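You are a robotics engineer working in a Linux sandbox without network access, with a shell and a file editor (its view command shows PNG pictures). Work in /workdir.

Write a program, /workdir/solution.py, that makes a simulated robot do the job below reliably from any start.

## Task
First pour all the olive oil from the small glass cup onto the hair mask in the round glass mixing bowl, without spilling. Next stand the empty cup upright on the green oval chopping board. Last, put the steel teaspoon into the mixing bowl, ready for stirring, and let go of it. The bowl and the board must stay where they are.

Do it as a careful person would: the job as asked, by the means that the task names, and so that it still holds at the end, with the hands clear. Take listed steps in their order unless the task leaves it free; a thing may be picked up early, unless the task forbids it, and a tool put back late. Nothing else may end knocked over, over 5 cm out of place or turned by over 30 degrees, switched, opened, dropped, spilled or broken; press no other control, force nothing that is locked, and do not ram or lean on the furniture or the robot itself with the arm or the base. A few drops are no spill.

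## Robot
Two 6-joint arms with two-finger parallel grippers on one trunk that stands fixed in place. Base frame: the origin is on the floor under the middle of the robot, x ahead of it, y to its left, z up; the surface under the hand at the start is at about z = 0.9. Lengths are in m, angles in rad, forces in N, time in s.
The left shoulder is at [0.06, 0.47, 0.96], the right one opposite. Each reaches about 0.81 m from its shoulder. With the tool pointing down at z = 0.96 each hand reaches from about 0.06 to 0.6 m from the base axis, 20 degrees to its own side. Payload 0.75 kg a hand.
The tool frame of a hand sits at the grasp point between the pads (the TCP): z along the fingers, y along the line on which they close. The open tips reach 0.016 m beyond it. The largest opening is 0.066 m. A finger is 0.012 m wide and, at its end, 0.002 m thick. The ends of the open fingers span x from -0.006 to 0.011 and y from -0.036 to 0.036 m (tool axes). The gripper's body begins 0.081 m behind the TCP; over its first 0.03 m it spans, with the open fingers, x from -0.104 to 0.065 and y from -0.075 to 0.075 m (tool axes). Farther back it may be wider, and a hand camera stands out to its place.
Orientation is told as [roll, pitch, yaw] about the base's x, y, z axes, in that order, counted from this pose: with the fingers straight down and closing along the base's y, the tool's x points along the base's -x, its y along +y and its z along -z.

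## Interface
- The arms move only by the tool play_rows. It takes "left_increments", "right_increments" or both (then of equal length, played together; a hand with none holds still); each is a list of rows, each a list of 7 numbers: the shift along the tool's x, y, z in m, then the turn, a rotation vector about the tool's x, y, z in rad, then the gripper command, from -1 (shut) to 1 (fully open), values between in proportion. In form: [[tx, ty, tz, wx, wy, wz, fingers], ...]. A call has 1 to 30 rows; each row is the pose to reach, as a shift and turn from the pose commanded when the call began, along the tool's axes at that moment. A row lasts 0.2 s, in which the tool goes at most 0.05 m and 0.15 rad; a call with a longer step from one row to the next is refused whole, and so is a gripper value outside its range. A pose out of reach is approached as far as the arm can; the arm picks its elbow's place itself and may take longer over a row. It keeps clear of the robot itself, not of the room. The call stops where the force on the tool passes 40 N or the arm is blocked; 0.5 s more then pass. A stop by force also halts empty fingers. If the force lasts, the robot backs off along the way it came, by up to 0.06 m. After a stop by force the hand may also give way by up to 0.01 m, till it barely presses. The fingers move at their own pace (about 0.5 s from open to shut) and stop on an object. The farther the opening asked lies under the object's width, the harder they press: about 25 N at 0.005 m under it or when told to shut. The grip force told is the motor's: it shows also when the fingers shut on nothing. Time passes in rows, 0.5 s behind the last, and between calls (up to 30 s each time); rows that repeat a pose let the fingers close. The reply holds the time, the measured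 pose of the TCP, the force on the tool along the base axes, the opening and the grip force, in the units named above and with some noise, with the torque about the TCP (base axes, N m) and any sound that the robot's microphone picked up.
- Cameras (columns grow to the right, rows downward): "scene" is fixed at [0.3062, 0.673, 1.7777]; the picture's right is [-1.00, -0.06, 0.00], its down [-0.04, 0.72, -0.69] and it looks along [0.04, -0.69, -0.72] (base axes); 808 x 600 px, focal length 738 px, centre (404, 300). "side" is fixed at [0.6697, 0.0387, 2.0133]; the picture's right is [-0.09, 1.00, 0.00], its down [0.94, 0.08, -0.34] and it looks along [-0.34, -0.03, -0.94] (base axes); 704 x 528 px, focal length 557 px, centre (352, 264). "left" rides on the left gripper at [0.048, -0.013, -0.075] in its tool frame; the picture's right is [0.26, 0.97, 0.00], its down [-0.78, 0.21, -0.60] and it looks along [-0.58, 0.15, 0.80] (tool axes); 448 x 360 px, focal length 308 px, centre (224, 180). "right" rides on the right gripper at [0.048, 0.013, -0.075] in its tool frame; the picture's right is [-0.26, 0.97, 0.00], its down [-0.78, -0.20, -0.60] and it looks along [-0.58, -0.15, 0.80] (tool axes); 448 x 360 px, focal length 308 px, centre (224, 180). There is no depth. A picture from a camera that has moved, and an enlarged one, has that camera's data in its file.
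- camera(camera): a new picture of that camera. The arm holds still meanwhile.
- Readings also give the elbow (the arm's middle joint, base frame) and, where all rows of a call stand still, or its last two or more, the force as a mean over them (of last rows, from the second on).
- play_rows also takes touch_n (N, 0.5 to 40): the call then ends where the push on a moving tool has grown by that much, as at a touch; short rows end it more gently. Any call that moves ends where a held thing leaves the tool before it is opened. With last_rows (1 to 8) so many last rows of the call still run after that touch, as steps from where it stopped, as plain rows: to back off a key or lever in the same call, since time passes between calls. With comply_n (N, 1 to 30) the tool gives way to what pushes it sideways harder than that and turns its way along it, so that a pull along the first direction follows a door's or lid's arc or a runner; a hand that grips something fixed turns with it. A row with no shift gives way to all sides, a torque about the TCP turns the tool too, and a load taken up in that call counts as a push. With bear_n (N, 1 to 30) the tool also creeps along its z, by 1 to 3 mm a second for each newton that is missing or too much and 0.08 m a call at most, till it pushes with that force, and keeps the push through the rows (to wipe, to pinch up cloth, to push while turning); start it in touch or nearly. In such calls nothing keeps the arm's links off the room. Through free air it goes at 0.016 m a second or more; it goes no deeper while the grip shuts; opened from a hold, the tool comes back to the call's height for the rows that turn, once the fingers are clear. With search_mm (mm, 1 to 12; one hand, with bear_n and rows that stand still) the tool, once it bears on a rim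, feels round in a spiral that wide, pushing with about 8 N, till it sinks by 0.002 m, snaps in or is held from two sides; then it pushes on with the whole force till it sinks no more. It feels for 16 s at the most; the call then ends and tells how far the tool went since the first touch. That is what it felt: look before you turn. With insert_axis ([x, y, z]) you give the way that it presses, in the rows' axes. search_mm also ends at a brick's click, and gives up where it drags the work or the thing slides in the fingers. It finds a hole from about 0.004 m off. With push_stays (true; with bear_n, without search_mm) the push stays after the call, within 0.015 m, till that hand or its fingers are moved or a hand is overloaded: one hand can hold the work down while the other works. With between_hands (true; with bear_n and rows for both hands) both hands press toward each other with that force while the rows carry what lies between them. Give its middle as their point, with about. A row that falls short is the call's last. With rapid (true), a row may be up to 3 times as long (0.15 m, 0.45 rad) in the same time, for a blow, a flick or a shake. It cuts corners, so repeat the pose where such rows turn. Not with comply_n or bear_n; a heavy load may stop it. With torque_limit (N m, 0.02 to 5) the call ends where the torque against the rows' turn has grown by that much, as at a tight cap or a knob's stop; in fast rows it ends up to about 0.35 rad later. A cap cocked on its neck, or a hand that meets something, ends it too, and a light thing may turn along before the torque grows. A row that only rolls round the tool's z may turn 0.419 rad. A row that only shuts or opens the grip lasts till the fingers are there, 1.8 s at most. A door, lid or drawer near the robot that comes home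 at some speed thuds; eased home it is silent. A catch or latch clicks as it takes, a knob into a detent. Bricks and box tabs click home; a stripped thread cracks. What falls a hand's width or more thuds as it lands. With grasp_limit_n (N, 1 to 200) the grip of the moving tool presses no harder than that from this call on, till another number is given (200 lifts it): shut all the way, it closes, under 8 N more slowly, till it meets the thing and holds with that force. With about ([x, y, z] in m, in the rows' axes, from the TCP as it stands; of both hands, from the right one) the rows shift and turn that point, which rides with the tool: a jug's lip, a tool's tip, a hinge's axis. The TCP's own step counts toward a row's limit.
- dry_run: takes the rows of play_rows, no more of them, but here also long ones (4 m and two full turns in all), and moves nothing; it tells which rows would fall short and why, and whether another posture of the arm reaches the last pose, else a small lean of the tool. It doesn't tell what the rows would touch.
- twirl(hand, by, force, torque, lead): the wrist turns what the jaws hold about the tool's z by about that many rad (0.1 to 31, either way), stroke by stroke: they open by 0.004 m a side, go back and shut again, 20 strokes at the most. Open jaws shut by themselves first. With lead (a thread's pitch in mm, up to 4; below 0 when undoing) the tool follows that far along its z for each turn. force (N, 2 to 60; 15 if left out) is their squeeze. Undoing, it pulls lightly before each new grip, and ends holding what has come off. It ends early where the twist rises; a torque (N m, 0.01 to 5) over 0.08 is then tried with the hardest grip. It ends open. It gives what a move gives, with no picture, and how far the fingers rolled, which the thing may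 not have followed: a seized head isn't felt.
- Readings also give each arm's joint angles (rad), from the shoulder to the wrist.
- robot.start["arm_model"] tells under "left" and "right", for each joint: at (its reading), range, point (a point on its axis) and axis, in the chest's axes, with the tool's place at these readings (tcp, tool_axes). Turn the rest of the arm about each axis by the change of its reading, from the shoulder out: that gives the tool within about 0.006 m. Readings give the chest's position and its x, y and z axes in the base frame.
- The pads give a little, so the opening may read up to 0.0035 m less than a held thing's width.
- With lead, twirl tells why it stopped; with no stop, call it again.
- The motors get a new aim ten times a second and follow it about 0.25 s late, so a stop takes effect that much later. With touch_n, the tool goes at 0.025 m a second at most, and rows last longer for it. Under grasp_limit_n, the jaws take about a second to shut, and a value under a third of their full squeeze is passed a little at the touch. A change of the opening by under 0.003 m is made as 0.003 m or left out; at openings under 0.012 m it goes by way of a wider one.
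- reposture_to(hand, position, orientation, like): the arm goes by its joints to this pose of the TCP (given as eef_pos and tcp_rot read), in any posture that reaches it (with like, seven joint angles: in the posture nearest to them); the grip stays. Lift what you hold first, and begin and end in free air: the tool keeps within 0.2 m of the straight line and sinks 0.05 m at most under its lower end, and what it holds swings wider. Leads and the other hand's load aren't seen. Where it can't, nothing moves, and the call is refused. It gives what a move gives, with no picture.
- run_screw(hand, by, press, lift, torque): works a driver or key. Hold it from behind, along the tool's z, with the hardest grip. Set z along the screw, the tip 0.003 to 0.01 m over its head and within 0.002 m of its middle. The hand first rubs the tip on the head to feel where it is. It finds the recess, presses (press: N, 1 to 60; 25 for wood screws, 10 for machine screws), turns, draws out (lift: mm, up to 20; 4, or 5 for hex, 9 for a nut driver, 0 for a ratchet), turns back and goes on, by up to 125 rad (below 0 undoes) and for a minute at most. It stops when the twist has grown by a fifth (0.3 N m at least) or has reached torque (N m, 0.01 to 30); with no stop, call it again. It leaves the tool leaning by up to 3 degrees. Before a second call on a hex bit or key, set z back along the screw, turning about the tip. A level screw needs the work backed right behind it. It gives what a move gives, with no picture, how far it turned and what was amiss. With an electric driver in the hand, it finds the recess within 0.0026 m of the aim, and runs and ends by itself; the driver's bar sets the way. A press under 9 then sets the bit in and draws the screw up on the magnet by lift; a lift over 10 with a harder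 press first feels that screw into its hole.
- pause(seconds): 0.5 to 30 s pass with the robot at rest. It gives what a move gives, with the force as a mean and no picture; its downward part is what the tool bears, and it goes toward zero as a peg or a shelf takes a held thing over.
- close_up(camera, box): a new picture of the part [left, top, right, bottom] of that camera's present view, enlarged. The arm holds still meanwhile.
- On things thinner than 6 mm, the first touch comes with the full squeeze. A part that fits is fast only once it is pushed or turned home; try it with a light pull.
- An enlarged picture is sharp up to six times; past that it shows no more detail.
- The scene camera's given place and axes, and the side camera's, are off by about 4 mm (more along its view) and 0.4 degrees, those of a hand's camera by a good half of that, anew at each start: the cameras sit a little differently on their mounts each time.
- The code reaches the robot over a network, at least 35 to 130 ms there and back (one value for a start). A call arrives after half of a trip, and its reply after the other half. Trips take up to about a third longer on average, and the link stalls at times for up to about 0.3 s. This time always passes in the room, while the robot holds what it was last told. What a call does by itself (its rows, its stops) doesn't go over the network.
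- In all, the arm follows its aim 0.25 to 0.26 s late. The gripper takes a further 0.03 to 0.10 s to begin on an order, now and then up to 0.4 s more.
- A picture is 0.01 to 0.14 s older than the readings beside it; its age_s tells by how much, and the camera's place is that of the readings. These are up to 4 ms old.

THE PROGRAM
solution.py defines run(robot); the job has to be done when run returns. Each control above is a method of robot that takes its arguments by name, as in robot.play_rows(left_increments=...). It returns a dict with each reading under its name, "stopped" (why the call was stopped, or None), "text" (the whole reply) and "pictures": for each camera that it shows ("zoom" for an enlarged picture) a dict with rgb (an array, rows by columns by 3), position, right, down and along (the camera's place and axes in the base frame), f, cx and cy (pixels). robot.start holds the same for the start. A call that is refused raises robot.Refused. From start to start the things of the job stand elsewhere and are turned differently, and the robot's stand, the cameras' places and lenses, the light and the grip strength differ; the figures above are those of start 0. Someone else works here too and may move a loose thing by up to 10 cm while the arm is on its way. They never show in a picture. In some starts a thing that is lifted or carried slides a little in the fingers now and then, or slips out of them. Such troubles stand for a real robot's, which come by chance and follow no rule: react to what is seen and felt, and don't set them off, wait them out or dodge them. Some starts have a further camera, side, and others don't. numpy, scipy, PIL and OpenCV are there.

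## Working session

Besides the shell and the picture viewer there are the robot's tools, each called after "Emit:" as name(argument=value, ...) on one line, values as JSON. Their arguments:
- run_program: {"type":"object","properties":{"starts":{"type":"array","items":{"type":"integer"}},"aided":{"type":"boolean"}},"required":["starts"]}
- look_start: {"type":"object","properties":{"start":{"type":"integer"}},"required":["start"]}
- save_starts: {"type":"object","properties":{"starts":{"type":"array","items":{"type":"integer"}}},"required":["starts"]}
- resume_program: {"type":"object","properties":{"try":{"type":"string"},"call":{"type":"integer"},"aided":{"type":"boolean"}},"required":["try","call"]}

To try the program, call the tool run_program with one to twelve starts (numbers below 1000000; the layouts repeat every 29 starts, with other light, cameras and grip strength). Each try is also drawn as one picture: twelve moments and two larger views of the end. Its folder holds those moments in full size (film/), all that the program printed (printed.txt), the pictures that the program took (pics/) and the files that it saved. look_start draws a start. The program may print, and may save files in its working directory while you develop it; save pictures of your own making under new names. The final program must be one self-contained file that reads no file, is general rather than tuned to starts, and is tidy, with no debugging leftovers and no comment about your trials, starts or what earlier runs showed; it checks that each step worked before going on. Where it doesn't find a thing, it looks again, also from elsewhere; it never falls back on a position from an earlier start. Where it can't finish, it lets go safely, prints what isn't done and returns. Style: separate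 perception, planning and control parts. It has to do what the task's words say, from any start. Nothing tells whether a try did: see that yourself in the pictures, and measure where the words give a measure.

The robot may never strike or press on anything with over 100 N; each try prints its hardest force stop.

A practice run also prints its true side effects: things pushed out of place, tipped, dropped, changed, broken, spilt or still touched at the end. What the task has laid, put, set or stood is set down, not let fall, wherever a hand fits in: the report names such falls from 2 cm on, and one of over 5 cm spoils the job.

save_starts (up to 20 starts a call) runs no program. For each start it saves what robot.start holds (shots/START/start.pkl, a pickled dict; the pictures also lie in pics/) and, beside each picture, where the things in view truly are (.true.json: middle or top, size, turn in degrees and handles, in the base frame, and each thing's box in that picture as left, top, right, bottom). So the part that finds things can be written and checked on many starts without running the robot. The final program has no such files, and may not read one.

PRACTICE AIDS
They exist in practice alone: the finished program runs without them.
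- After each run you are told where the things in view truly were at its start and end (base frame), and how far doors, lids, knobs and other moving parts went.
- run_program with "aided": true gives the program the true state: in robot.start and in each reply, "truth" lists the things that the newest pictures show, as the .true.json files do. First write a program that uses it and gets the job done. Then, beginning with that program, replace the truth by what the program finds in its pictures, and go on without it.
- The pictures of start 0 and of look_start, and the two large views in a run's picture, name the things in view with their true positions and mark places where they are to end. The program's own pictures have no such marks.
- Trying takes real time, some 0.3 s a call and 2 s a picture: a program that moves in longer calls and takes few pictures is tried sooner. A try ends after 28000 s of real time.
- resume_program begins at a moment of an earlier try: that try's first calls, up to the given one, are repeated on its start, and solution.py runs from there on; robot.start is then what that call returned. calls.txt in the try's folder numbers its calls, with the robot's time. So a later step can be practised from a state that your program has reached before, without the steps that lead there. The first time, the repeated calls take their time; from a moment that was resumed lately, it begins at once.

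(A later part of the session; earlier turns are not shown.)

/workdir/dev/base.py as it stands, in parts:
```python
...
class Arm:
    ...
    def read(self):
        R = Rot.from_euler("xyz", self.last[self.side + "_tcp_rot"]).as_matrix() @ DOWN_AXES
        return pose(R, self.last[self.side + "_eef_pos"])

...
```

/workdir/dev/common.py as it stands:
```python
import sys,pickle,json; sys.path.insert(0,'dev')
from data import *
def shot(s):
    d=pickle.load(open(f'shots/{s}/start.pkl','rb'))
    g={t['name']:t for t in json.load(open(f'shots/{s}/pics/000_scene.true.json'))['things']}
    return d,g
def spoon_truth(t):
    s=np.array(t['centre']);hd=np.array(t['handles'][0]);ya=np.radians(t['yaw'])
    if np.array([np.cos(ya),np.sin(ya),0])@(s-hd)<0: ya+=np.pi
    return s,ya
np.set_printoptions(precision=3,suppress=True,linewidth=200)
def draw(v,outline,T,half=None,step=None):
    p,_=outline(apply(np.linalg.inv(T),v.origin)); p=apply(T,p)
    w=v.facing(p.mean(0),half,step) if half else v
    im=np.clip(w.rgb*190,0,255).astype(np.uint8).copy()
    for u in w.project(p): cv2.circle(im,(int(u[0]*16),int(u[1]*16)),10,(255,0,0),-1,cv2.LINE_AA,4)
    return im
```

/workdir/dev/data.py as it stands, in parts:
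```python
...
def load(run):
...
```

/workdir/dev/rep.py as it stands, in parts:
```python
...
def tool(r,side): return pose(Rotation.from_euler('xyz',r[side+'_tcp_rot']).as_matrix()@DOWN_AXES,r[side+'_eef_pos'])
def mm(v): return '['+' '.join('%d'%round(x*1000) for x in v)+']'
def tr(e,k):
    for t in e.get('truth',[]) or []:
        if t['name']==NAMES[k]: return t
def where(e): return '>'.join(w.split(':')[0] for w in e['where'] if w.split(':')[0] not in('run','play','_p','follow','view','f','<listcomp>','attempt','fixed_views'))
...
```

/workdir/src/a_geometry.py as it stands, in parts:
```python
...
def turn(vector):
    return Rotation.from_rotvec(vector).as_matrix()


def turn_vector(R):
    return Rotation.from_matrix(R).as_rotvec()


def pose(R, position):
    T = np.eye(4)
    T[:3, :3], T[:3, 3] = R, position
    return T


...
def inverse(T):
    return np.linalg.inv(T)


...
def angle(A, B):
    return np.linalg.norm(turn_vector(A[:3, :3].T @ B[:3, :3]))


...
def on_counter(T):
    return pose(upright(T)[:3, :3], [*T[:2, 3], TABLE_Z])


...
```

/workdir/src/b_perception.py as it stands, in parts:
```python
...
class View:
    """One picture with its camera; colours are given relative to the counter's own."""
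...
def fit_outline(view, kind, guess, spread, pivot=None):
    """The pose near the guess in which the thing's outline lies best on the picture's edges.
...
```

Emit:
resume_program(try="012_start25", call=18, aided=true)

```text
start 25: the program ran to its end; ended at 33 s after 9 calls; force stops 0; side effects: oil cup is still touched; picture: runs/014_start25/film.png
truly, at the start (base frame, m): small glass cup middle [0.515, 0.108, 0.925], turned 5.0 degrees; glass mixing bowl middle [0.45, -0.068, 0.936], turned 168.0 degrees; green chopping board top [0.535, 0.29, 0.905], turned 0.0 degrees; teaspoon middle [0.56, -0.285, 0.907], turned -91.0 degrees; probe thermometer middle [0.575, -0.59, 0.907], turned -90.0 degrees; oval chopping board middle [0.52, 0.288, 0.902], turned 0.0 degrees; piece of avocado middle [0.621, 0.566, 0.917], turned -150.0 degrees; piece of avocado middle [0.615, 0.613, 0.915], turned -70.0 degrees; inner ring knob middle [0.671, -0.394, 0.958], turned to 0.0 degrees (shut 0.0, open 150.0); side plate middle [0.65, 0.59, 0.91], turned -90.0 degrees; piece of avocado middle [0.655, 0.595, 0.917], turned -15.0 degrees; piece of avocado middle [0.672, 0.555, 0.917], turned 60.0 degrees
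truly, at the end (base frame, m): small glass cup middle [0.44, 0.1, 1.11], turned 25.0 degrees; glass mixing bowl middle [0.45, -0.068, 0.936], turned 168.0 degrees; green chopping board top [0.535, 0.29, 0.905], turned 0.0 degrees; teaspoon middle [0.56, -0.285, 0.907], turned -91.0 degrees; oval chopping board middle [0.52, 0.288, 0.902], turned 0.0 degrees; probe thermometer middle [0.575, -0.59, 0.907], turned -90.0 degrees; blender jug middle [0.711, -0.167, 1.011], turned -15.0 degrees; inner ring knob middle [0.671, -0.394, 0.958], turned to 0.0 degrees (shut 0.0, open 150.0)
truly, parts that move: inner ring knob turns from 0 (shut) to 150 (open) degrees: 0 at the start, 0 to 0 on the way, 0 at the end; blender speed dial turns from 0 (shut) to 100 (open) degrees: 0 at the start, 0 to 0 on the way, 0 at the end
25.0 [0.546 0.128 0.983] 0.0065 33.2 (array([-0.019, -0.016, -0.03 ]), 22) None
26.5 [0.542 0.129 1.002] 0.0065 32.6 (array([-0.025, -0.022, -0.02 ]), 7) None
27.5 [0.535 0.129 1.006] 0.0065 33.3 (array([-0.025, -0.022, -0.02 ]), 6) None
28.4 [0.524 0.129 1.028] 0.0062 33.1 (array([-0.025, -0.022, -0.021]), 8) None
29.4 [0.511 0.129 1.05 ] 0.0062 32.9 (array([-0.025, -0.022, -0.021]), 8) None
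30.4 [0.497 0.13  1.068] 0.0062 32.7 (array([-0.025, -0.022, -0.021]), 8) None
31.3 [0.486 0.132 1.089] 0.0059 32.9 (array([-0.024, -0.022, -0.021]), 8) None
32.3 [0.472 0.13  1.112] 0.0112 0.8 (array([-0.014, -0.023, -0.039]), 28) None
33.3 [0.46  0.13  1.135] 0.0037 33.3 (array([-0.02 , -0.03 , -0.025]), 12) None
```

```bash
cd /workdir; python3 dev/rep.py 012_start28 96 155 | grep -v touch_down | cut -c1-170 | sed -n '8,14p;30,60p'; cat > /tmp/t.py <<'E'
import sys
exec(open('dev/rep.py').read().split("if __name__")[0])
for run,i in (('012_start23',97),('012_start28',93)):
    L=load('runs/'+run); e=L[i]; v=View(e['pictures']['right']); T=tool(L[i-1],'right'); g=e['fits'][0]['guess']
    for roll in (0,1.5,-1.5):
        P=pose(np.eye(3),[-.012,0,.008]); G=g@P@pose(turn([roll,0,0]),0)@inverse(P)
        f=fit_outline(v,SPOON,G,HELD_SPREADS['spoon'],T); print(run,roll,round(f.score,2),round(f.seen,2),mm(f.pose[:3,3]-G[:3,3]),np.degrees(angle(f.pose,G)).round())
E
python3 /tmp/t.py
```

```text
103 poon>take_spoon>sight>spots>travel  t152 [302 -472 1153] lag[-2 2 7] w66.0 Fz-5 | [359 -4 907] tilt 18 z[896 919]
104 poon>take_spoon>sight>spots>survey scene {spoon 0.12 1.00 [524 -558 901] d[-1 0 1] r[ 0  0 -5]} {spoon 0.12 1.00 [556 -343 900] d[-3 -1 0] r[ 0  0 -3]}
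105 on>take_spoon>sight>look_at>travel  t157 [342 -154 1047] lag[0 2 -6] w66.0 Fz3 | [359 -4 907] tilt 18 z[896 919]
106 put_spoon>take_spoon>sight>look_at right {spoon 0.20 0.81 [351 0 900] d[-1 5 0] r[ 2 -2 -1]}
107 on>take_spoon>sight>look_at>travel  t160 [296 -87 1042] lag[2 2 -1] w66.0 Fz-6 | [359 -4 907] tilt 18 z[896 919]
108 put_spoon>take_spoon>sight>look_at right {spoon 0.17 1.00 [358 5 886] d[9 13 -14] r[-1 -7 -3]} no free way to reach the spoon
109 step_back>rise>reach  t164 [296 -86 1125] lag[3 1 -4] w66.0 Fz-11 | [359 -4 907] tilt 18 z[896 919]
135 put_spoon>take_spoon>reach  t197 [327 6 913] lag[-3 -5 -7] w30.6 Fz10 | [359 -4 907] tilt 18 z[896 919]
136 put_spoon>take_spoon>reach  t198 [326 4 913] lag[-3 -6 -7] w30.6 Fz9 | [359 -4 907] tilt 18 z[896 919]
137 put_spoon>take_spoon>recheck right {spoon 0.17 0.62 [341 -5 899] d[0 1 -1] r[ 0  0 -1]}
138 put_spoon>take_spoon>grasp  t200 [324 0 912] lag[-2 -2 -6] w6.6 Fz10 | [358 -8 907] tilt 8 z[898 917]
139 put_spoon>take_spoon>rise>reach  t203 [321 -2 978] lag[2 -1 8] w1.5 Fz-8 | [353 -14 962] tilt 89 z[932 993]
140 put_spoon>take_spoon>rise>reach  t204 [323 -1 984] lag[3 -1 17] w1.5 Fz-2 | [356 -12 967] tilt 89 z[933 1000]
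141 put_spoon>take_spoon>check_hold right {spoon 0.23 0.34 [336 -10 971] d[-1 0 3] r[ -5 -12   2]}
142 put_spoon>lean_spoon>travel  t210 [468 16 1074] lag[2 1 -3] w1.5 Fz-8 | [474 26 1034] tilt 90 z[964 1105]
143 put_spoon>lean_spoon>bowl_shift scene {bowl 0.17 1.00 [474 0 974] d[3 4 1] r[0 0 0]} {bowl 0.17 1.00 [473 -2 972] d[1 1 2] r[0 0 2]} {bowl 0.17 1.00 [473 -1 973] d[1 
144 put_spoon>lean_spoon>check_hold right {spoon 0.25 0.33 [468 20 1056] d[0 2 2] r[0 1 0]}
145 put_spoon>lean_spoon>reach  t214 [481 30 1015] lag[2 0 -9] w1.5 Fz6 | [486 40 976] tilt 89 z[905 1046]
146 put_spoon>lean_spoon>reach  t215 [483 30 1013] lag[0 -1 -13] w1.5 Fz11 | [487 40 974] tilt 89 z[903 1045]
147 put_spoon>lean_spoon>reach  t215 [482 30 1013] lag[-2 -3 -17] w1.5 Fz7 | [487 40 974] tilt 88 z[903 1045]
148 put_spoon>lean_spoon>reach  t218 [486 37 970] lag[1 -1 -17] w1.8 Fz10 | [477 32 945] tilt 82 z[896 995]
149 put_spoon>lean_spoon>release  t221 [486 37 970] lag[0 -2 -17] w23.7 Fz0 | [472 31 943] tilt 35 z[896 990]
150 put_spoon>lean_spoon>rise>reach  t223 [486 36 1015] lag[1 0 7] w23.7 Fz-7 | [472 31 943] tilt 35 z[896 990]
151 put_spoon>lean_spoon>rise>reach  t225 [488 38 1032] lag[-1 -1 15] w23.7 Fz-3 | [472 31 943] tilt 35 z[896 990]
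152 put_spoon>spoon_in_bowl>travel  t227 [401 -62 1088] lag[-3 -5 10] w65.7 Fz5 | [472 31 943] tilt 35 z[896 990]
153 put_spoon>spoon_in_bowl right {spoon 0.20 1.00 [464 35 937] d[-28 -10 -10] r[-4  1 11]} {spoon 0.20 1.00 [462 33 937] d[-19 -19 -9] r[-2  1 -2]} {spoon 0.20 1.00 [463
154 put_spoon>spoon_in_bowl>travel  t229 [400 -63 1087] lag[-3 -4 10] w65.7 Fz4 | [472 31 943] tilt 35 z[896 990]
155 put_spoon>spoon_in_bowl right {spoon 0.20 1.00 [465 35 937] d[-28 -10 -9] r[-7  2 10]} {spoon 0.20 1.00 [464 36 938] d[-18 -16 -8] r[-7  3 -3]} {spoon 0.20 1.00 [463 
012_start23 0 0.11 0.17 [-1 5 1] 1.0
012_start23 1.5 -0.0 0.17 [1 0 -1] 5.0
012_start23 -1.5 0.31 0.21 [0 -5 0] 4.0
012_start28 0 0.36 0.39 [-2 -2 -3] 1.0
012_start28 1.5 0.27 0.76 [0 9 1] 16.0
012_start28 -1.5 0.28 0.58 [-1 2 -1] 9.0
```

```bash
cd /workdir; cat > /tmp/t.py <<'E'
import sys,glob
exec(open('dev/rep.py').read().split("if __name__")[0])
for d in sorted(glob.glob('runs/009*')+glob.glob('runs/010_start2[12]')+glob.glob('runs/012*')):
    L=load(d); s=None; o=''
    for i,e in enumerate(L):
        s=tr(e,'spoon') or s
        w=where(e)
        if e['kw'].get('camera')=='right' and 'take_spoon' in w and e['fits'] and s['tilt']<30 and not w.endswith('check_hold'):
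            f=max(e['fits'],key=lambda f:f['score']*f['seen'])
            if f['seen']<.75 or np.linalg.norm(f['pose'][:2,3]-s['centre'][:2])>.03: continue
            v=View(e['pictures']['right']); G=on_counter(f['pose']); P=G@pose(np.eye(3),[0,0,.005])
            q=fit_outline(v,SPOON,G,(.004,.004,.003,.25,.03,.04),P); D=inverse(G)@q.pose
            o+=f" | {i} {'L' if 'look' in w else 'C'} t{s['tilt']} r{np.degrees(turn_vector(D[:3,:3])[0]):.0f} {q.score:.2f}"
    print(d[5:],o,flush=True)
E
python3 /tmp/t.py
```

```text
009_start0  | 62 L t0 r3 0.29 | 64 C t0 r4 0.32
009_start5  | 64 L t0 r-3 0.21 | 66 C t0 r-3 0.17 | 93 C t13 r-10 0.22
009_start6  | 70 L t0 r-4 0.21 | 72 C t0 r-3 0.19
009_start8  | 63 L t0 r-1 0.25 | 65 C t0 r-2 0.20
009_start9  | 65 L t0 r-5 0.21 | 67 C t0 r-5 0.20
010_start21  | 67 L t0 r1 0.22 | 69 C t0 r-2 0.21 | 80 L t5 r4 0.21 | 82 C t5 r4 0.21
010_start22  | 64 L t0 r-4 0.22 | 66 C t0 r-7 0.20 | 92 L t0 r-11 0.23 | 94 C t0 r-8 0.21
012_start14  | 66 L t0 r-1 0.27 | 68 L t0 r-3 0.23 | 70 C t0 r7 0.23
012_start19  | 60 L t0 r2 0.22 | 62 C t0 r0 0.16
012_start22  | 61 L t0 r-5 0.24 | 63 C t0 r-8 0.20
012_start23  | 64 L t0 r10 0.23 | 66 C t0 r0 0.19 | 77 L t13 r-8 0.22 | 79 C t13 r-2 0.18
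012_start24  | 62 L t0 r-5 0.20 | 64 C t0 r-9 0.22
012_start25 
012_start26  | 61 L t0 r5 0.24 | 63 C t0 r1 0.21
012_start27  | 62 L t0 r-6 0.22 | 64 C t0 r-6 0.22
012_start28  | 66 L t0 r-7 0.20 | 68 C t0 r-3 0.17 | 106 L t18 r4 0.20 | 108 L t18 r13 0.16 | 116 L t18 r12 0.15 | 118 C t18 r19 0.18
012_start36  | 62 L t0 r-6 0.20 | 64 C t0 r-8 0.27
```

```bash
cd /workdir && ls && ls dev runs && cat dev/build.sh && cat src/a_geometry.py src/b_perception.py
```

```text
dev
pics
runs
shots
solution.py
src
start0
dev:
a.png
b.png
base.py
build.sh
camerr.py
coarse.py
col.py
common.py
data.py
devwrap.py
ed.py
exp1.py
exp2.py
exp3.py
logger.py
m_scene_0.png
m_scene_16.png
m_side_0.png
mont.py
o1.txt
percept.py
reach.py
rep.py
show.py
summ.py
t.png
t_acc.py
t_bs.py
t_cal.py
t_cc.py
t_coarse.py
t_cup.py
t_false.py
t_find.py
t_h.py
t_held.py
t_left.py
t_plan.py
t_rel.py
t_sg.py
t_sp.py
t_sp2.py
tile.py
view.py

runs:
003_start3
004_start5
005_start0
005_start1
005_start12
005_start15
005_start2
005_start4
005_start6
005_start8
006_start0
006_start1
006_start2
007_start2
007_start7
008_start0
008_start1
008_start10
008_start3
008_start4
008_start5
009_start0
009_start5
009_start6
009_start8
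009_start9
010_start11
010_start13
010_start14
010_start16
010_start17
010_start18
010_start19
010_start20
010_start21
010_start22
011_start5
012_start14
012_start19
012_start22
012_start23
012_start24
012_start25
012_start26
012_start27
012_start28
012_start36
013_start25
014_start25
#!/bin/bash
# build.sh final | dev | noside
cd /workdir
cat src/[a-e]_*.py > solution.py
[ "$1" != final ] && cat dev/devwrap.py >> solution.py
[ "$1" = noside ] && sed -i 's/^HIDE_SIDE = False/HIDE_SIDE = True/' solution.py
python3 -c "exec(open('solution.py').read())" && wc -l solution.py
"""Pour the oil from the cup into the bowl, stand the cup on the board, put the teaspoon into the bowl.

The fixed cameras tell roughly where things are. The arms' readings are too inexact to act on that,
so each hand then finds its target with its own camera and looks again from close by.
The left hand takes the cup by its rim; the right hand takes the spoon by its handle.
"""
from collections import namedtuple
from itertools import product

import cv2
import numpy as np
from scipy.spatial.transform import Rotation

# ======================================================================================
# Geometry. A pose is a 4 x 4 matrix; a thing's origin is the middle of its foot.
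# ======================================================================================

UP = np.array([0.0, 0.0, 1.0])
DOWN_AXES = np.diag([-1.0, 1.0, -1.0])

TABLE_Z = 0.9
CUP_HEIGHT, CUP_RIM, CUP_FOOT, CUP_FLARE = 0.051, 0.0381, 0.026, 0.11
BOWL_HEIGHT, BOWL_RIM, BOWL_FLOOR = 0.071, 0.0818, 0.005
MASK_LEVEL, MASK_RADIUS = 0.035, 0.0655
BOARD_HEIGHT, BOARD_AXES = 0.005, (0.1715, 0.124)
# The spoon's edge as it lies on the counter, from the handle's end to the tip.
SPOON_X = [-0.070, -0.067, -0.058, -0.040, -0.020, 0.0, 0.018, 0.024, 0.028, 0.035, 0.045, 0.055, 0.064, 0.070]
SPOON_Y = [0.0015, 0.004, 0.0045, 0.004, 0.0033, 0.0026, 0.0021, 0.003, 0.009, 0.0132, 0.0145, 0.013, 0.009, 0.002]
SPOON_Z = [0.0025, 0.002, 0.0012, 0.003, 0.0068, 0.0105, 0.013, 0.012, 0.011, 0.0105, 0.0105, 0.0105, 0.0105, 0.0105]


def unit(v):
    return np.asarray(v, float) / np.linalg.norm(v)


def heading(angle):
    return np.array([np.cos(angle), np.sin(angle), 0.0])


def bearing(v):
    return np.arctan2(v[1], v[0])


def turn(vector):
    return Rotation.from_rotvec(vector).as_matrix()


def turn_vector(R):
    return Rotation.from_matrix(R).as_rotvec()


def pose(R, position):
    T = np.eye(4)
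    T[:3, :3], T[:3, 3] = R, position
    return T


def pinned(R, point, place):
    """The pose with the axes R that puts its own point at the place."""
    return pose(R, place - R @ point)


def shifted(T, shift):
    return pose(T[:3, :3], T[:3, 3] + shift)


def inverse(T):
    return np.linalg.inv(T)


def apply(T, points):
    return np.asarray(points) @ T[:3, :3].T + T[:3, 3]


def blend(A, B, s):
    R = turn(s * turn_vector(B[:3, :3] @ A[:3, :3].T)) @ A[:3, :3]
    return pose(R, A[:3, 3] + s * (B[:3, 3] - A[:3, 3]))


def distance(A, B):
    return np.linalg.norm(A[:3, 3] - B[:3, 3])


def angle(A, B):
    return np.linalg.norm(turn_vector(A[:3, :3].T @ B[:3, :3]))


def upright(T, height=0.0, yaw=None):
    """The pose set level about its point at this height."""
    yaw = bearing(T[:3, 0]) if yaw is None else yaw
    return pinned(turn(yaw * UP), height * UP, apply(T, height * UP))


def on_counter(T):
    return pose(upright(T)[:3, :3], [*T[:2, 3], TABLE_Z])


def circle(radius, z, n):
    a = np.arange(n) * 2 * np.pi / n
    return np.column_stack([radius * np.cos(a), radius * np.sin(a), np.full(n, z)])


# ======================================================================================
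# Perception: colours propose where a thing is, its outline confirms and measures it.
# ======================================================================================

WORK_LOW, WORK_HIGH = (0.15, -0.7), (0.85, 0.65)
# How far off a first guess may be, in x, y, z and about x, y, z.
FIXED_SPREAD = (0.005, 0.005, 0.002, 0.005, 0.005, 0.05)
HAND_SPREAD = (0.01, 0.01, 0.01, 0.04, 0.04, 0.06)
CLOSE_SPREAD = (0.005, 0.005, 0.004, 0.02, 0.02, 0.04)
FLAT_SPREAD = (0.007, 0.007, 0.002, 0.03, 0.03, 0.05)
LEANING_SPREAD = (0.008, 0.008, 0.005, 0.08, 0.08, 0.12)
HELD_SPREADS = {"cup": (0.003, 0.001, 0.002, 0.03, 0.1, 0.02), "spoon": (0.005, 0.001, 0.002, 0.03, 0.15, 0.03)}


def ramp(x, low, high):
    return np.clip((x - low) / (high - low), 0, 1)


def blur(image, sigma):
    return cv2.GaussianBlur(image, (0, 0), sigma)


def disc(radius):
    n = 2 * int(radius) + 1
    return cv2.getStructuringElement(cv2.MORPH_ELLIPSE, (n, n))


class View:
    """One picture with its camera; colours are given relative to the counter's own."""

    def __init__(self, picture, white=None):
        self.origin = np.array(picture["position"], float)
        self.axes = Rotation.from_matrix(np.array([picture[k] for k in ("right", "down", "along")]).T).as_matrix()
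        self.f, self.middle = picture["f"], np.array([picture["cx"] - 0.5, picture["cy"] - 0.5])
        self.rgb = np.asarray(picture["rgb"], np.float32)
        self.rgb = self.rgb / (self._counter_colour() if white is None else white)

    def project(self, points):
        d = (np.asarray(points) - self.origin) @ self.axes
        return self.middle + self.f * d[..., :2] / np.maximum(d[..., 2:], 1e-3)

    def colours(self, points):
        uv = self.project(points).astype(np.float32)
        return cv2.remap(self.rgb, uv[..., 0], uv[..., 1], cv2.INTER_LINEAR)

    def plan(self, low, high, z, step):
        """The colours seen on a level grid, and the grid's points."""
        xs, ys = np.arange(low[0], high[0], step), np.arange(low[1], high[1], step)
        points = np.stack(np.broadcast_arrays(xs[:, None], ys[None, :], z), -1)
        return self.colours(points), points

    def facing(self, point, half, step):
        """The same picture as from a camera aimed at the point, with step metres a pixel there."""
        along = unit(point - self.origin)
        right = unit(np.cross(self.axes[:, 1], along))
        down = np.cross(along, right)
        n = int(half / step)
        span = np.arange(-n, n + 1) * step
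        rgb = self.colours(point + span[None, :, None] * right + span[:, None, None] * down)
        return View({"position": self.origin, "right": right, "down": down, "along": along, "rgb": rgb,
                     "f": np.linalg.norm(point - self.origin) / step, "cx": n + 0.5, "cy": n + 0.5}, np.float32(1))

    def _counter_colour(self):
        px = self.plan(WORK_LOW, WORK_HIGH, TABLE_Z, 0.004)[0].reshape(-1, 3)
        px = px[(px.min(1) > 0.68 * px.max(1)) & (px.min(1) > 50)]
        if len(px) < 50:
            return np.float32(max(np.percentile(self.rgb, 75), 50))
        return np.median(px[px.sum(1) >= np.percentile(px.sum(1), 30)], axis=0)


def hidden(rgb, size):
    """Where the picture ends or shows something large and dark, as the robot is."""
    dark = cv2.morphologyEx((rgb.max(-1) < 0.42).astype(np.uint8), cv2.MORPH_OPEN, disc(size))
    return cv2.dilate(dark | (rgb.max(-1) == 0).astype(np.uint8), disc(3)) > 0


def hues(rgb):
    green = np.maximum(rgb[..., 1], 1e-3)
    return rgb[..., 0] / green, rgb[..., 2] / green


def mask_colour(rgb):
    """The mask's pale yellow, or the glare on it."""
    red, blue = hues(rgb)
    yellow = ramp(blue, 0.9, 0.78) * ramp(red, 0.88, 0.95)
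    return np.maximum(yellow, 0.65 * ramp(rgb[..., 1], 1.12, 1.25))


def oil_colour(rgb):
    red, blue = hues(rgb)
    deep = np.maximum(ramp(blue, 0.5, 0.4), 0.8 * ramp(rgb[..., 1], 0.9, 0.8))
    return ramp(blue, 0.85, 0.7) * ramp(red, 0.86, 0.93) * deep


def board_colour(rgb):
    red, blue = hues(rgb)
    return ramp(red, 0.93, 0.87) * ramp(blue, 0.92, 0.82)


def steel_colour(rgb):
    """What stands out from bare counter as a thin, dark or glittering thing."""
    grey = np.clip(rgb.mean(-1) * 160, 0, 255).astype(np.uint8)
    ground = cv2.medianBlur(grey, 45).astype(np.float32) + 1
    rough = cv2.morphologyEx(grey, cv2.MORPH_GRADIENT, disc(1)) / ground
    bare = ramp(ground, 70, 100) * ramp(blur(np.abs(np.minimum(hues(rgb)[1], 2) - 1), 6), 0.22, 0.12)
    return np.maximum(ramp(np.abs(grey / ground - 1), 0.06, 0.25), ramp(rough, 0.12, 0.35)) * bare


def ring(radius, z, n, eye=None, half_width=0.0):
    """Edge points and tangents of a circle, or of both sides of a round bead as the eye sees it."""
    points, tangents = circle(radius, z, n), np.cross(UP, circle(1, 0, n))
    if eye is None:
        return points, tangents
    side = np.cross(tangents, points - eye)
    side *= half_width / np.linalg.norm(side, axis=1, keepdims=True)
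    return np.vstack([points + side, points - side]), np.vstack([tangents, tangents])


def cup_outline(eye):
    return ring(CUP_RIM, CUP_HEIGHT - 0.0012, 48, eye, 0.0012)


def bowl_outline(eye):
    parts = ring(BOWL_RIM, BOWL_HEIGHT - 0.002, 48, eye, 0.002), ring(MASK_RADIUS, MASK_LEVEL, 64)
    return tuple(np.vstack(part) for part in zip(*parts))


def spoon_outline(eye):
    side = np.column_stack([SPOON_X, SPOON_Y, SPOON_Z])
    loop = np.vstack([side, side[::-1] * [1, -1, 1], side[:1]])
    way = np.concatenate([[0], np.cumsum(np.linalg.norm(np.diff(loop, axis=0), axis=1))])

    def at(s):
        return np.column_stack([np.interp(s % way[-1], way, loop[:, k]) for k in range(3)])

    s = np.linspace(0, way[-1], 110, endpoint=False)
    return at(s), (at(s + 0.001) - at(s - 0.001)) / 0.002


def handle_outline(eye):
    points, tangents = spoon_outline(eye)
    return points[points[:, 0] < 0.005], tangents[points[:, 0] < 0.005]


def oval(a, b):
    return lambda x, y: np.hypot(x / a, y / b) < 1


def spoon_shape(x, y):
    return (np.abs(x) < SPOON_X[-1]) & (np.abs(y) < np.interp(x, SPOON_X, SPOON_Y) + 0.001)


# A thing shows as a patch of a colour and shape at a level over the counter, searched for on a grid,
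# and as an outline, fitted with step metres a pixel. A sighting counts if it has the least merit.
Patch = namedtuple("Patch", "colour shape radius level border yaws grid")
Kind = namedtuple("Kind", "name patch outline step least", defaults=(None, None, 0.06))
CUP = Kind("cup", Patch(oil_colour, oval(0.028, 0.028), 0.04, 0.014, (0.006, 0.02), 1, 0.003), cup_outline, 0.0007)
BOWL = Kind("bowl", Patch(mask_colour, oval(0.064, 0.064), 0.085, MASK_LEVEL, (0.006, 0.02), 1, 0.004),
            bowl_outline, 0.0012)
SPOON = Kind("spoon", Patch(steel_colour, spoon_shape, 0.072, 0.007, (0.005, 0.018), 72, 0.0015),
             spoon_outline, 0.0007, 0.105)
BOARD = Kind("board", Patch(board_colour, oval(*BOARD_AXES), 0.172, BOARD_HEIGHT, (0.005, 0.04), 24, 0.005))
JUG = Kind("jug", Patch(mask_colour, oval(0.052, 0.052), 0.065, 0.068, (0.008, 0.02), 1, 0.004))
EMPTY_CUP = CUP._replace(patch=None)
HANDLE = SPOON._replace(patch=None, outline=handle_outline)


def candidates(view, patch, near=None, reach=0.15, count=3):
    """The places on the counter whose colours are most like the patch, as (likeness, pose)."""
    low, high = (WORK_LOW, WORK_HIGH) if near is None else (near[:2, 3] - reach, near[:2, 3] + reach)
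    margin = patch.radius + patch.border[1]
    rgb, points = view.plan(np.subtract(low, margin), np.add(high, margin), TABLE_Z + patch.level, patch.grid)
    colour = np.where(hidden(rgb, 0.012 / patch.grid), 0.3, patch.colour(rgb)).astype(np.float32)
    n = int(margin / patch.grid)
    x, y = np.mgrid[-n:n + 1, -n:n + 1] * patch.grid
    yaws, scores = np.arange(patch.yaws) * 2 * np.pi / patch.yaws, []
    for a in yaws:
        body = patch.shape(np.cos(a) * x + np.sin(a) * y, np.cos(a) * y - np.sin(a) * x)
        away = cv2.distanceTransform((~body).astype(np.uint8), cv2.DIST_L2, 5) * patch.grid
        around = (away > patch.border[0]) & (away < patch.border[1])
        stencil = (body / body.sum() - around / around.sum()).astype(np.float32)
        scores.append(cv2.matchTemplate(colour, stencil, cv2.TM_CCORR))
    score, yaw, points = np.max(scores, 0), yaws[np.argmax(scores, 0)], points[n:-n, n:-n]
    found = []
    for _ in range(count):
        i = np.unravel_index(score.argmax(), score.shape)
        found.append((float(score[i]), pose(turn(yaw[i] * UP), [*points[i][:2], TABLE_Z])))
        score[np.linalg.norm(points - points[i], axis=-1) < patch.radius] = -1
    return found


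def edge_maps(rgb, unseen, directions=8):
    """For each direction, how sharply the picture changes along it."""
    smooth = blur(np.sqrt(rgb), 0.8)
    gx, gy = cv2.Sobel(smooth, -1, 1, 0) / 8, cv2.Sobel(smooth, -1, 0, 1) / 8
    maps = []
    for a in np.arange(directions) * np.pi / directions:
        c, s = np.float32(np.cos(a)), np.float32(np.sin(a))
        edge = np.maximum(np.abs(c * gx + s * gy) - 0.7 * np.abs(c * gy - s * gx), 0).max(-1)
        maps.append(np.where(unseen, 0, edge / (edge + 0.012)).astype(np.float32))
    return maps


Fit = namedtuple("Fit", "pose score seen")


def fit_outline(view, kind, guess, spread, pivot=None):
    """The pose near the guess in which the thing's outline lies best on the picture's edges.

    The spread counts along and about the pivot's axes; by default these are the base's, at the outline's middle."""
    points, tangents = kind.outline(apply(inverse(guess), view.origin))
    points, tangents = apply(guess, points), tangents @ guess[:3, :3].T
    spread, middle = np.asarray(spread, float), points.mean(0)
    pivot = pose(np.eye(3), middle) if pivot is None else pivot
    arms = apply(inverse(pivot), points)
    half = 1.25 * np.linalg.norm(points - middle, axis=1).max() + 3 * spread[:3].max()
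    patch = view.facing(middle, half, kind.step)
    unseen = hidden(patch.rgb, 7)
    maps = edge_maps(patch.rgb, unseen)
    size, start = len(unseen), patch.project(points)
    normals = (patch.project(points + 1e-4 * tangents) - start) @ [[0, 1], [-1, 0]]
    normals /= np.linalg.norm(normals, axis=1, keepdims=True)
    rows = np.float32(size * (np.round(np.arctan2(normals[:, 1], normals[:, 0]) / np.pi * len(maps)) % len(maps)))

    def pixels(changes):
        moved = apply(pivot, changes[:, None, :3] + arms @ turn(changes[:, 3:]).transpose(0, 2, 1))
        return np.clip(patch.project(moved), 0, size - 1).astype(np.float32)

    def match(changes, stack):
        uv = pixels(changes)
        return cv2.remap(stack, uv[..., 0], uv[..., 1] + rows, cv2.INTER_LINEAR).mean(1)

    def merit(changes, stack):
        return match(changes, stack) - 0.0015 * ((changes / spread) ** 2).sum(1)

    jacobian = ((pixels(np.eye(6) * 1e-3) - start) * normals).sum(-1) / 1e-3
    random = np.random.default_rng(0)
    x = random.normal(size=(8000, 6)) * spread
    for sigma, keep in ((3.0, 80), (1.5, 40), (0.7, 15)):
        toll = 0.06 / (sigma + 0.3)
        stack = np.vstack([np.where(unseen, 0, blur(m, sigma) - blur(m, sigma + 4) - toll) for m in maps])
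        shape = np.linalg.inv(jacobian @ jacobian.T / len(points) / sigma ** 2 + np.diag(2 / spread ** 2))
        x = x[np.argsort(-merit(x, stack))[:keep]]
        for scale in (1.0, 1.0, 0.7, 0.7, 0.5, 0.4, 0.3, 0.2):
            tries = x[:, None] + scale * random.normal(size=(keep, 24, 6)) @ np.linalg.cholesky(shape).T
            tries[:, 0] = x
            x = tries[np.arange(keep), merit(tries.reshape(-1, 6), stack).reshape(keep, -1).argmax(1)]
    best = x[merit(x, stack).argmax()]
    u, v = np.round(pixels(best[None])[0]).astype(int).T
    seen = 1 - unseen[v, u].mean()
    score = (match(best[None], stack)[0] + toll * seen) / max(seen, 0.25)
    return Fit(pivot @ pose(turn(best[3:]), best[:3]) @ inverse(pivot) @ guess, float(score), seen)


def confirm(view, kind, guess, spread, pivot=None):
    """The thing's pose if the picture shows it close to the guess, else None."""
    fit = fit_outline(view, kind, guess, spread, pivot)
    return fit.pose if fit.score > 0.125 and fit.seen > 0.15 else None


Sighting = namedtuple("Sighting", "merit pose")


def find(view, kind, spread, near=None):
    """The best supported sighting of the thing, or None. Clear glass is found only near a given place."""
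    if kind.patch:
        guesses = [(likeness, place) for likeness, place in candidates(view, kind.patch, near) if likeness > 0.25]
    else:
        guesses = [(0.5, shifted(near, [x, y, 0])) for x, y in product(np.linspace(-0.07, 0.07, 5), repeat=2)]
        spread = (0.015, 0.015, *spread[2:])
    sightings = []
    for likeness, place in guesses:
        fit = fit_outline(view, kind, place, spread) if kind.outline else Fit(place, 1, 1)
        merit = likeness * fit.score * min(fit.seen / 0.7, 1)
        if fit.score > 0.12 and merit > kind.least:
            sightings.append(Sighting(merit, fit.pose))
    return max(sightings, key=lambda s: s.merit, default=None)


def shows_handle(view, guesses):
    """Whether the spoon's handle shows close to one of these poses of the spoon."""
    fits = (fit_outline(view, HANDLE, guess, LEANING_SPREAD) for guess in guesses)
    return any(fit.score > 0.24 and fit.seen > 0.6 for fit in fits)


def find_jug(views, others):
    """The tall blender jug, which holds the same yellow as the other things given, or None."""
    found = [Sighting(*c) for view in views for c in candidates(view, JUG.patch, count=4)]
    found = [s for s in found if s.merit > 0.35 and all(distance(s.pose, other) > 0.13 for other in others)]
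    return max(found, key=lambda s: s.merit).pose if found else None


def oil_share(view, cup):
    """How much of the cup's floor shows the colour of oil."""
    rgb = view.colours(apply(cup, np.array([circle(r, 0.006, 24) for r in (0.005, 0.01, 0.015, 0.02)])))
    shown = rgb.max(-1) > 0
    return float(oil_colour(rgb)[shown].sum() / max(shown.sum(), 1))
```

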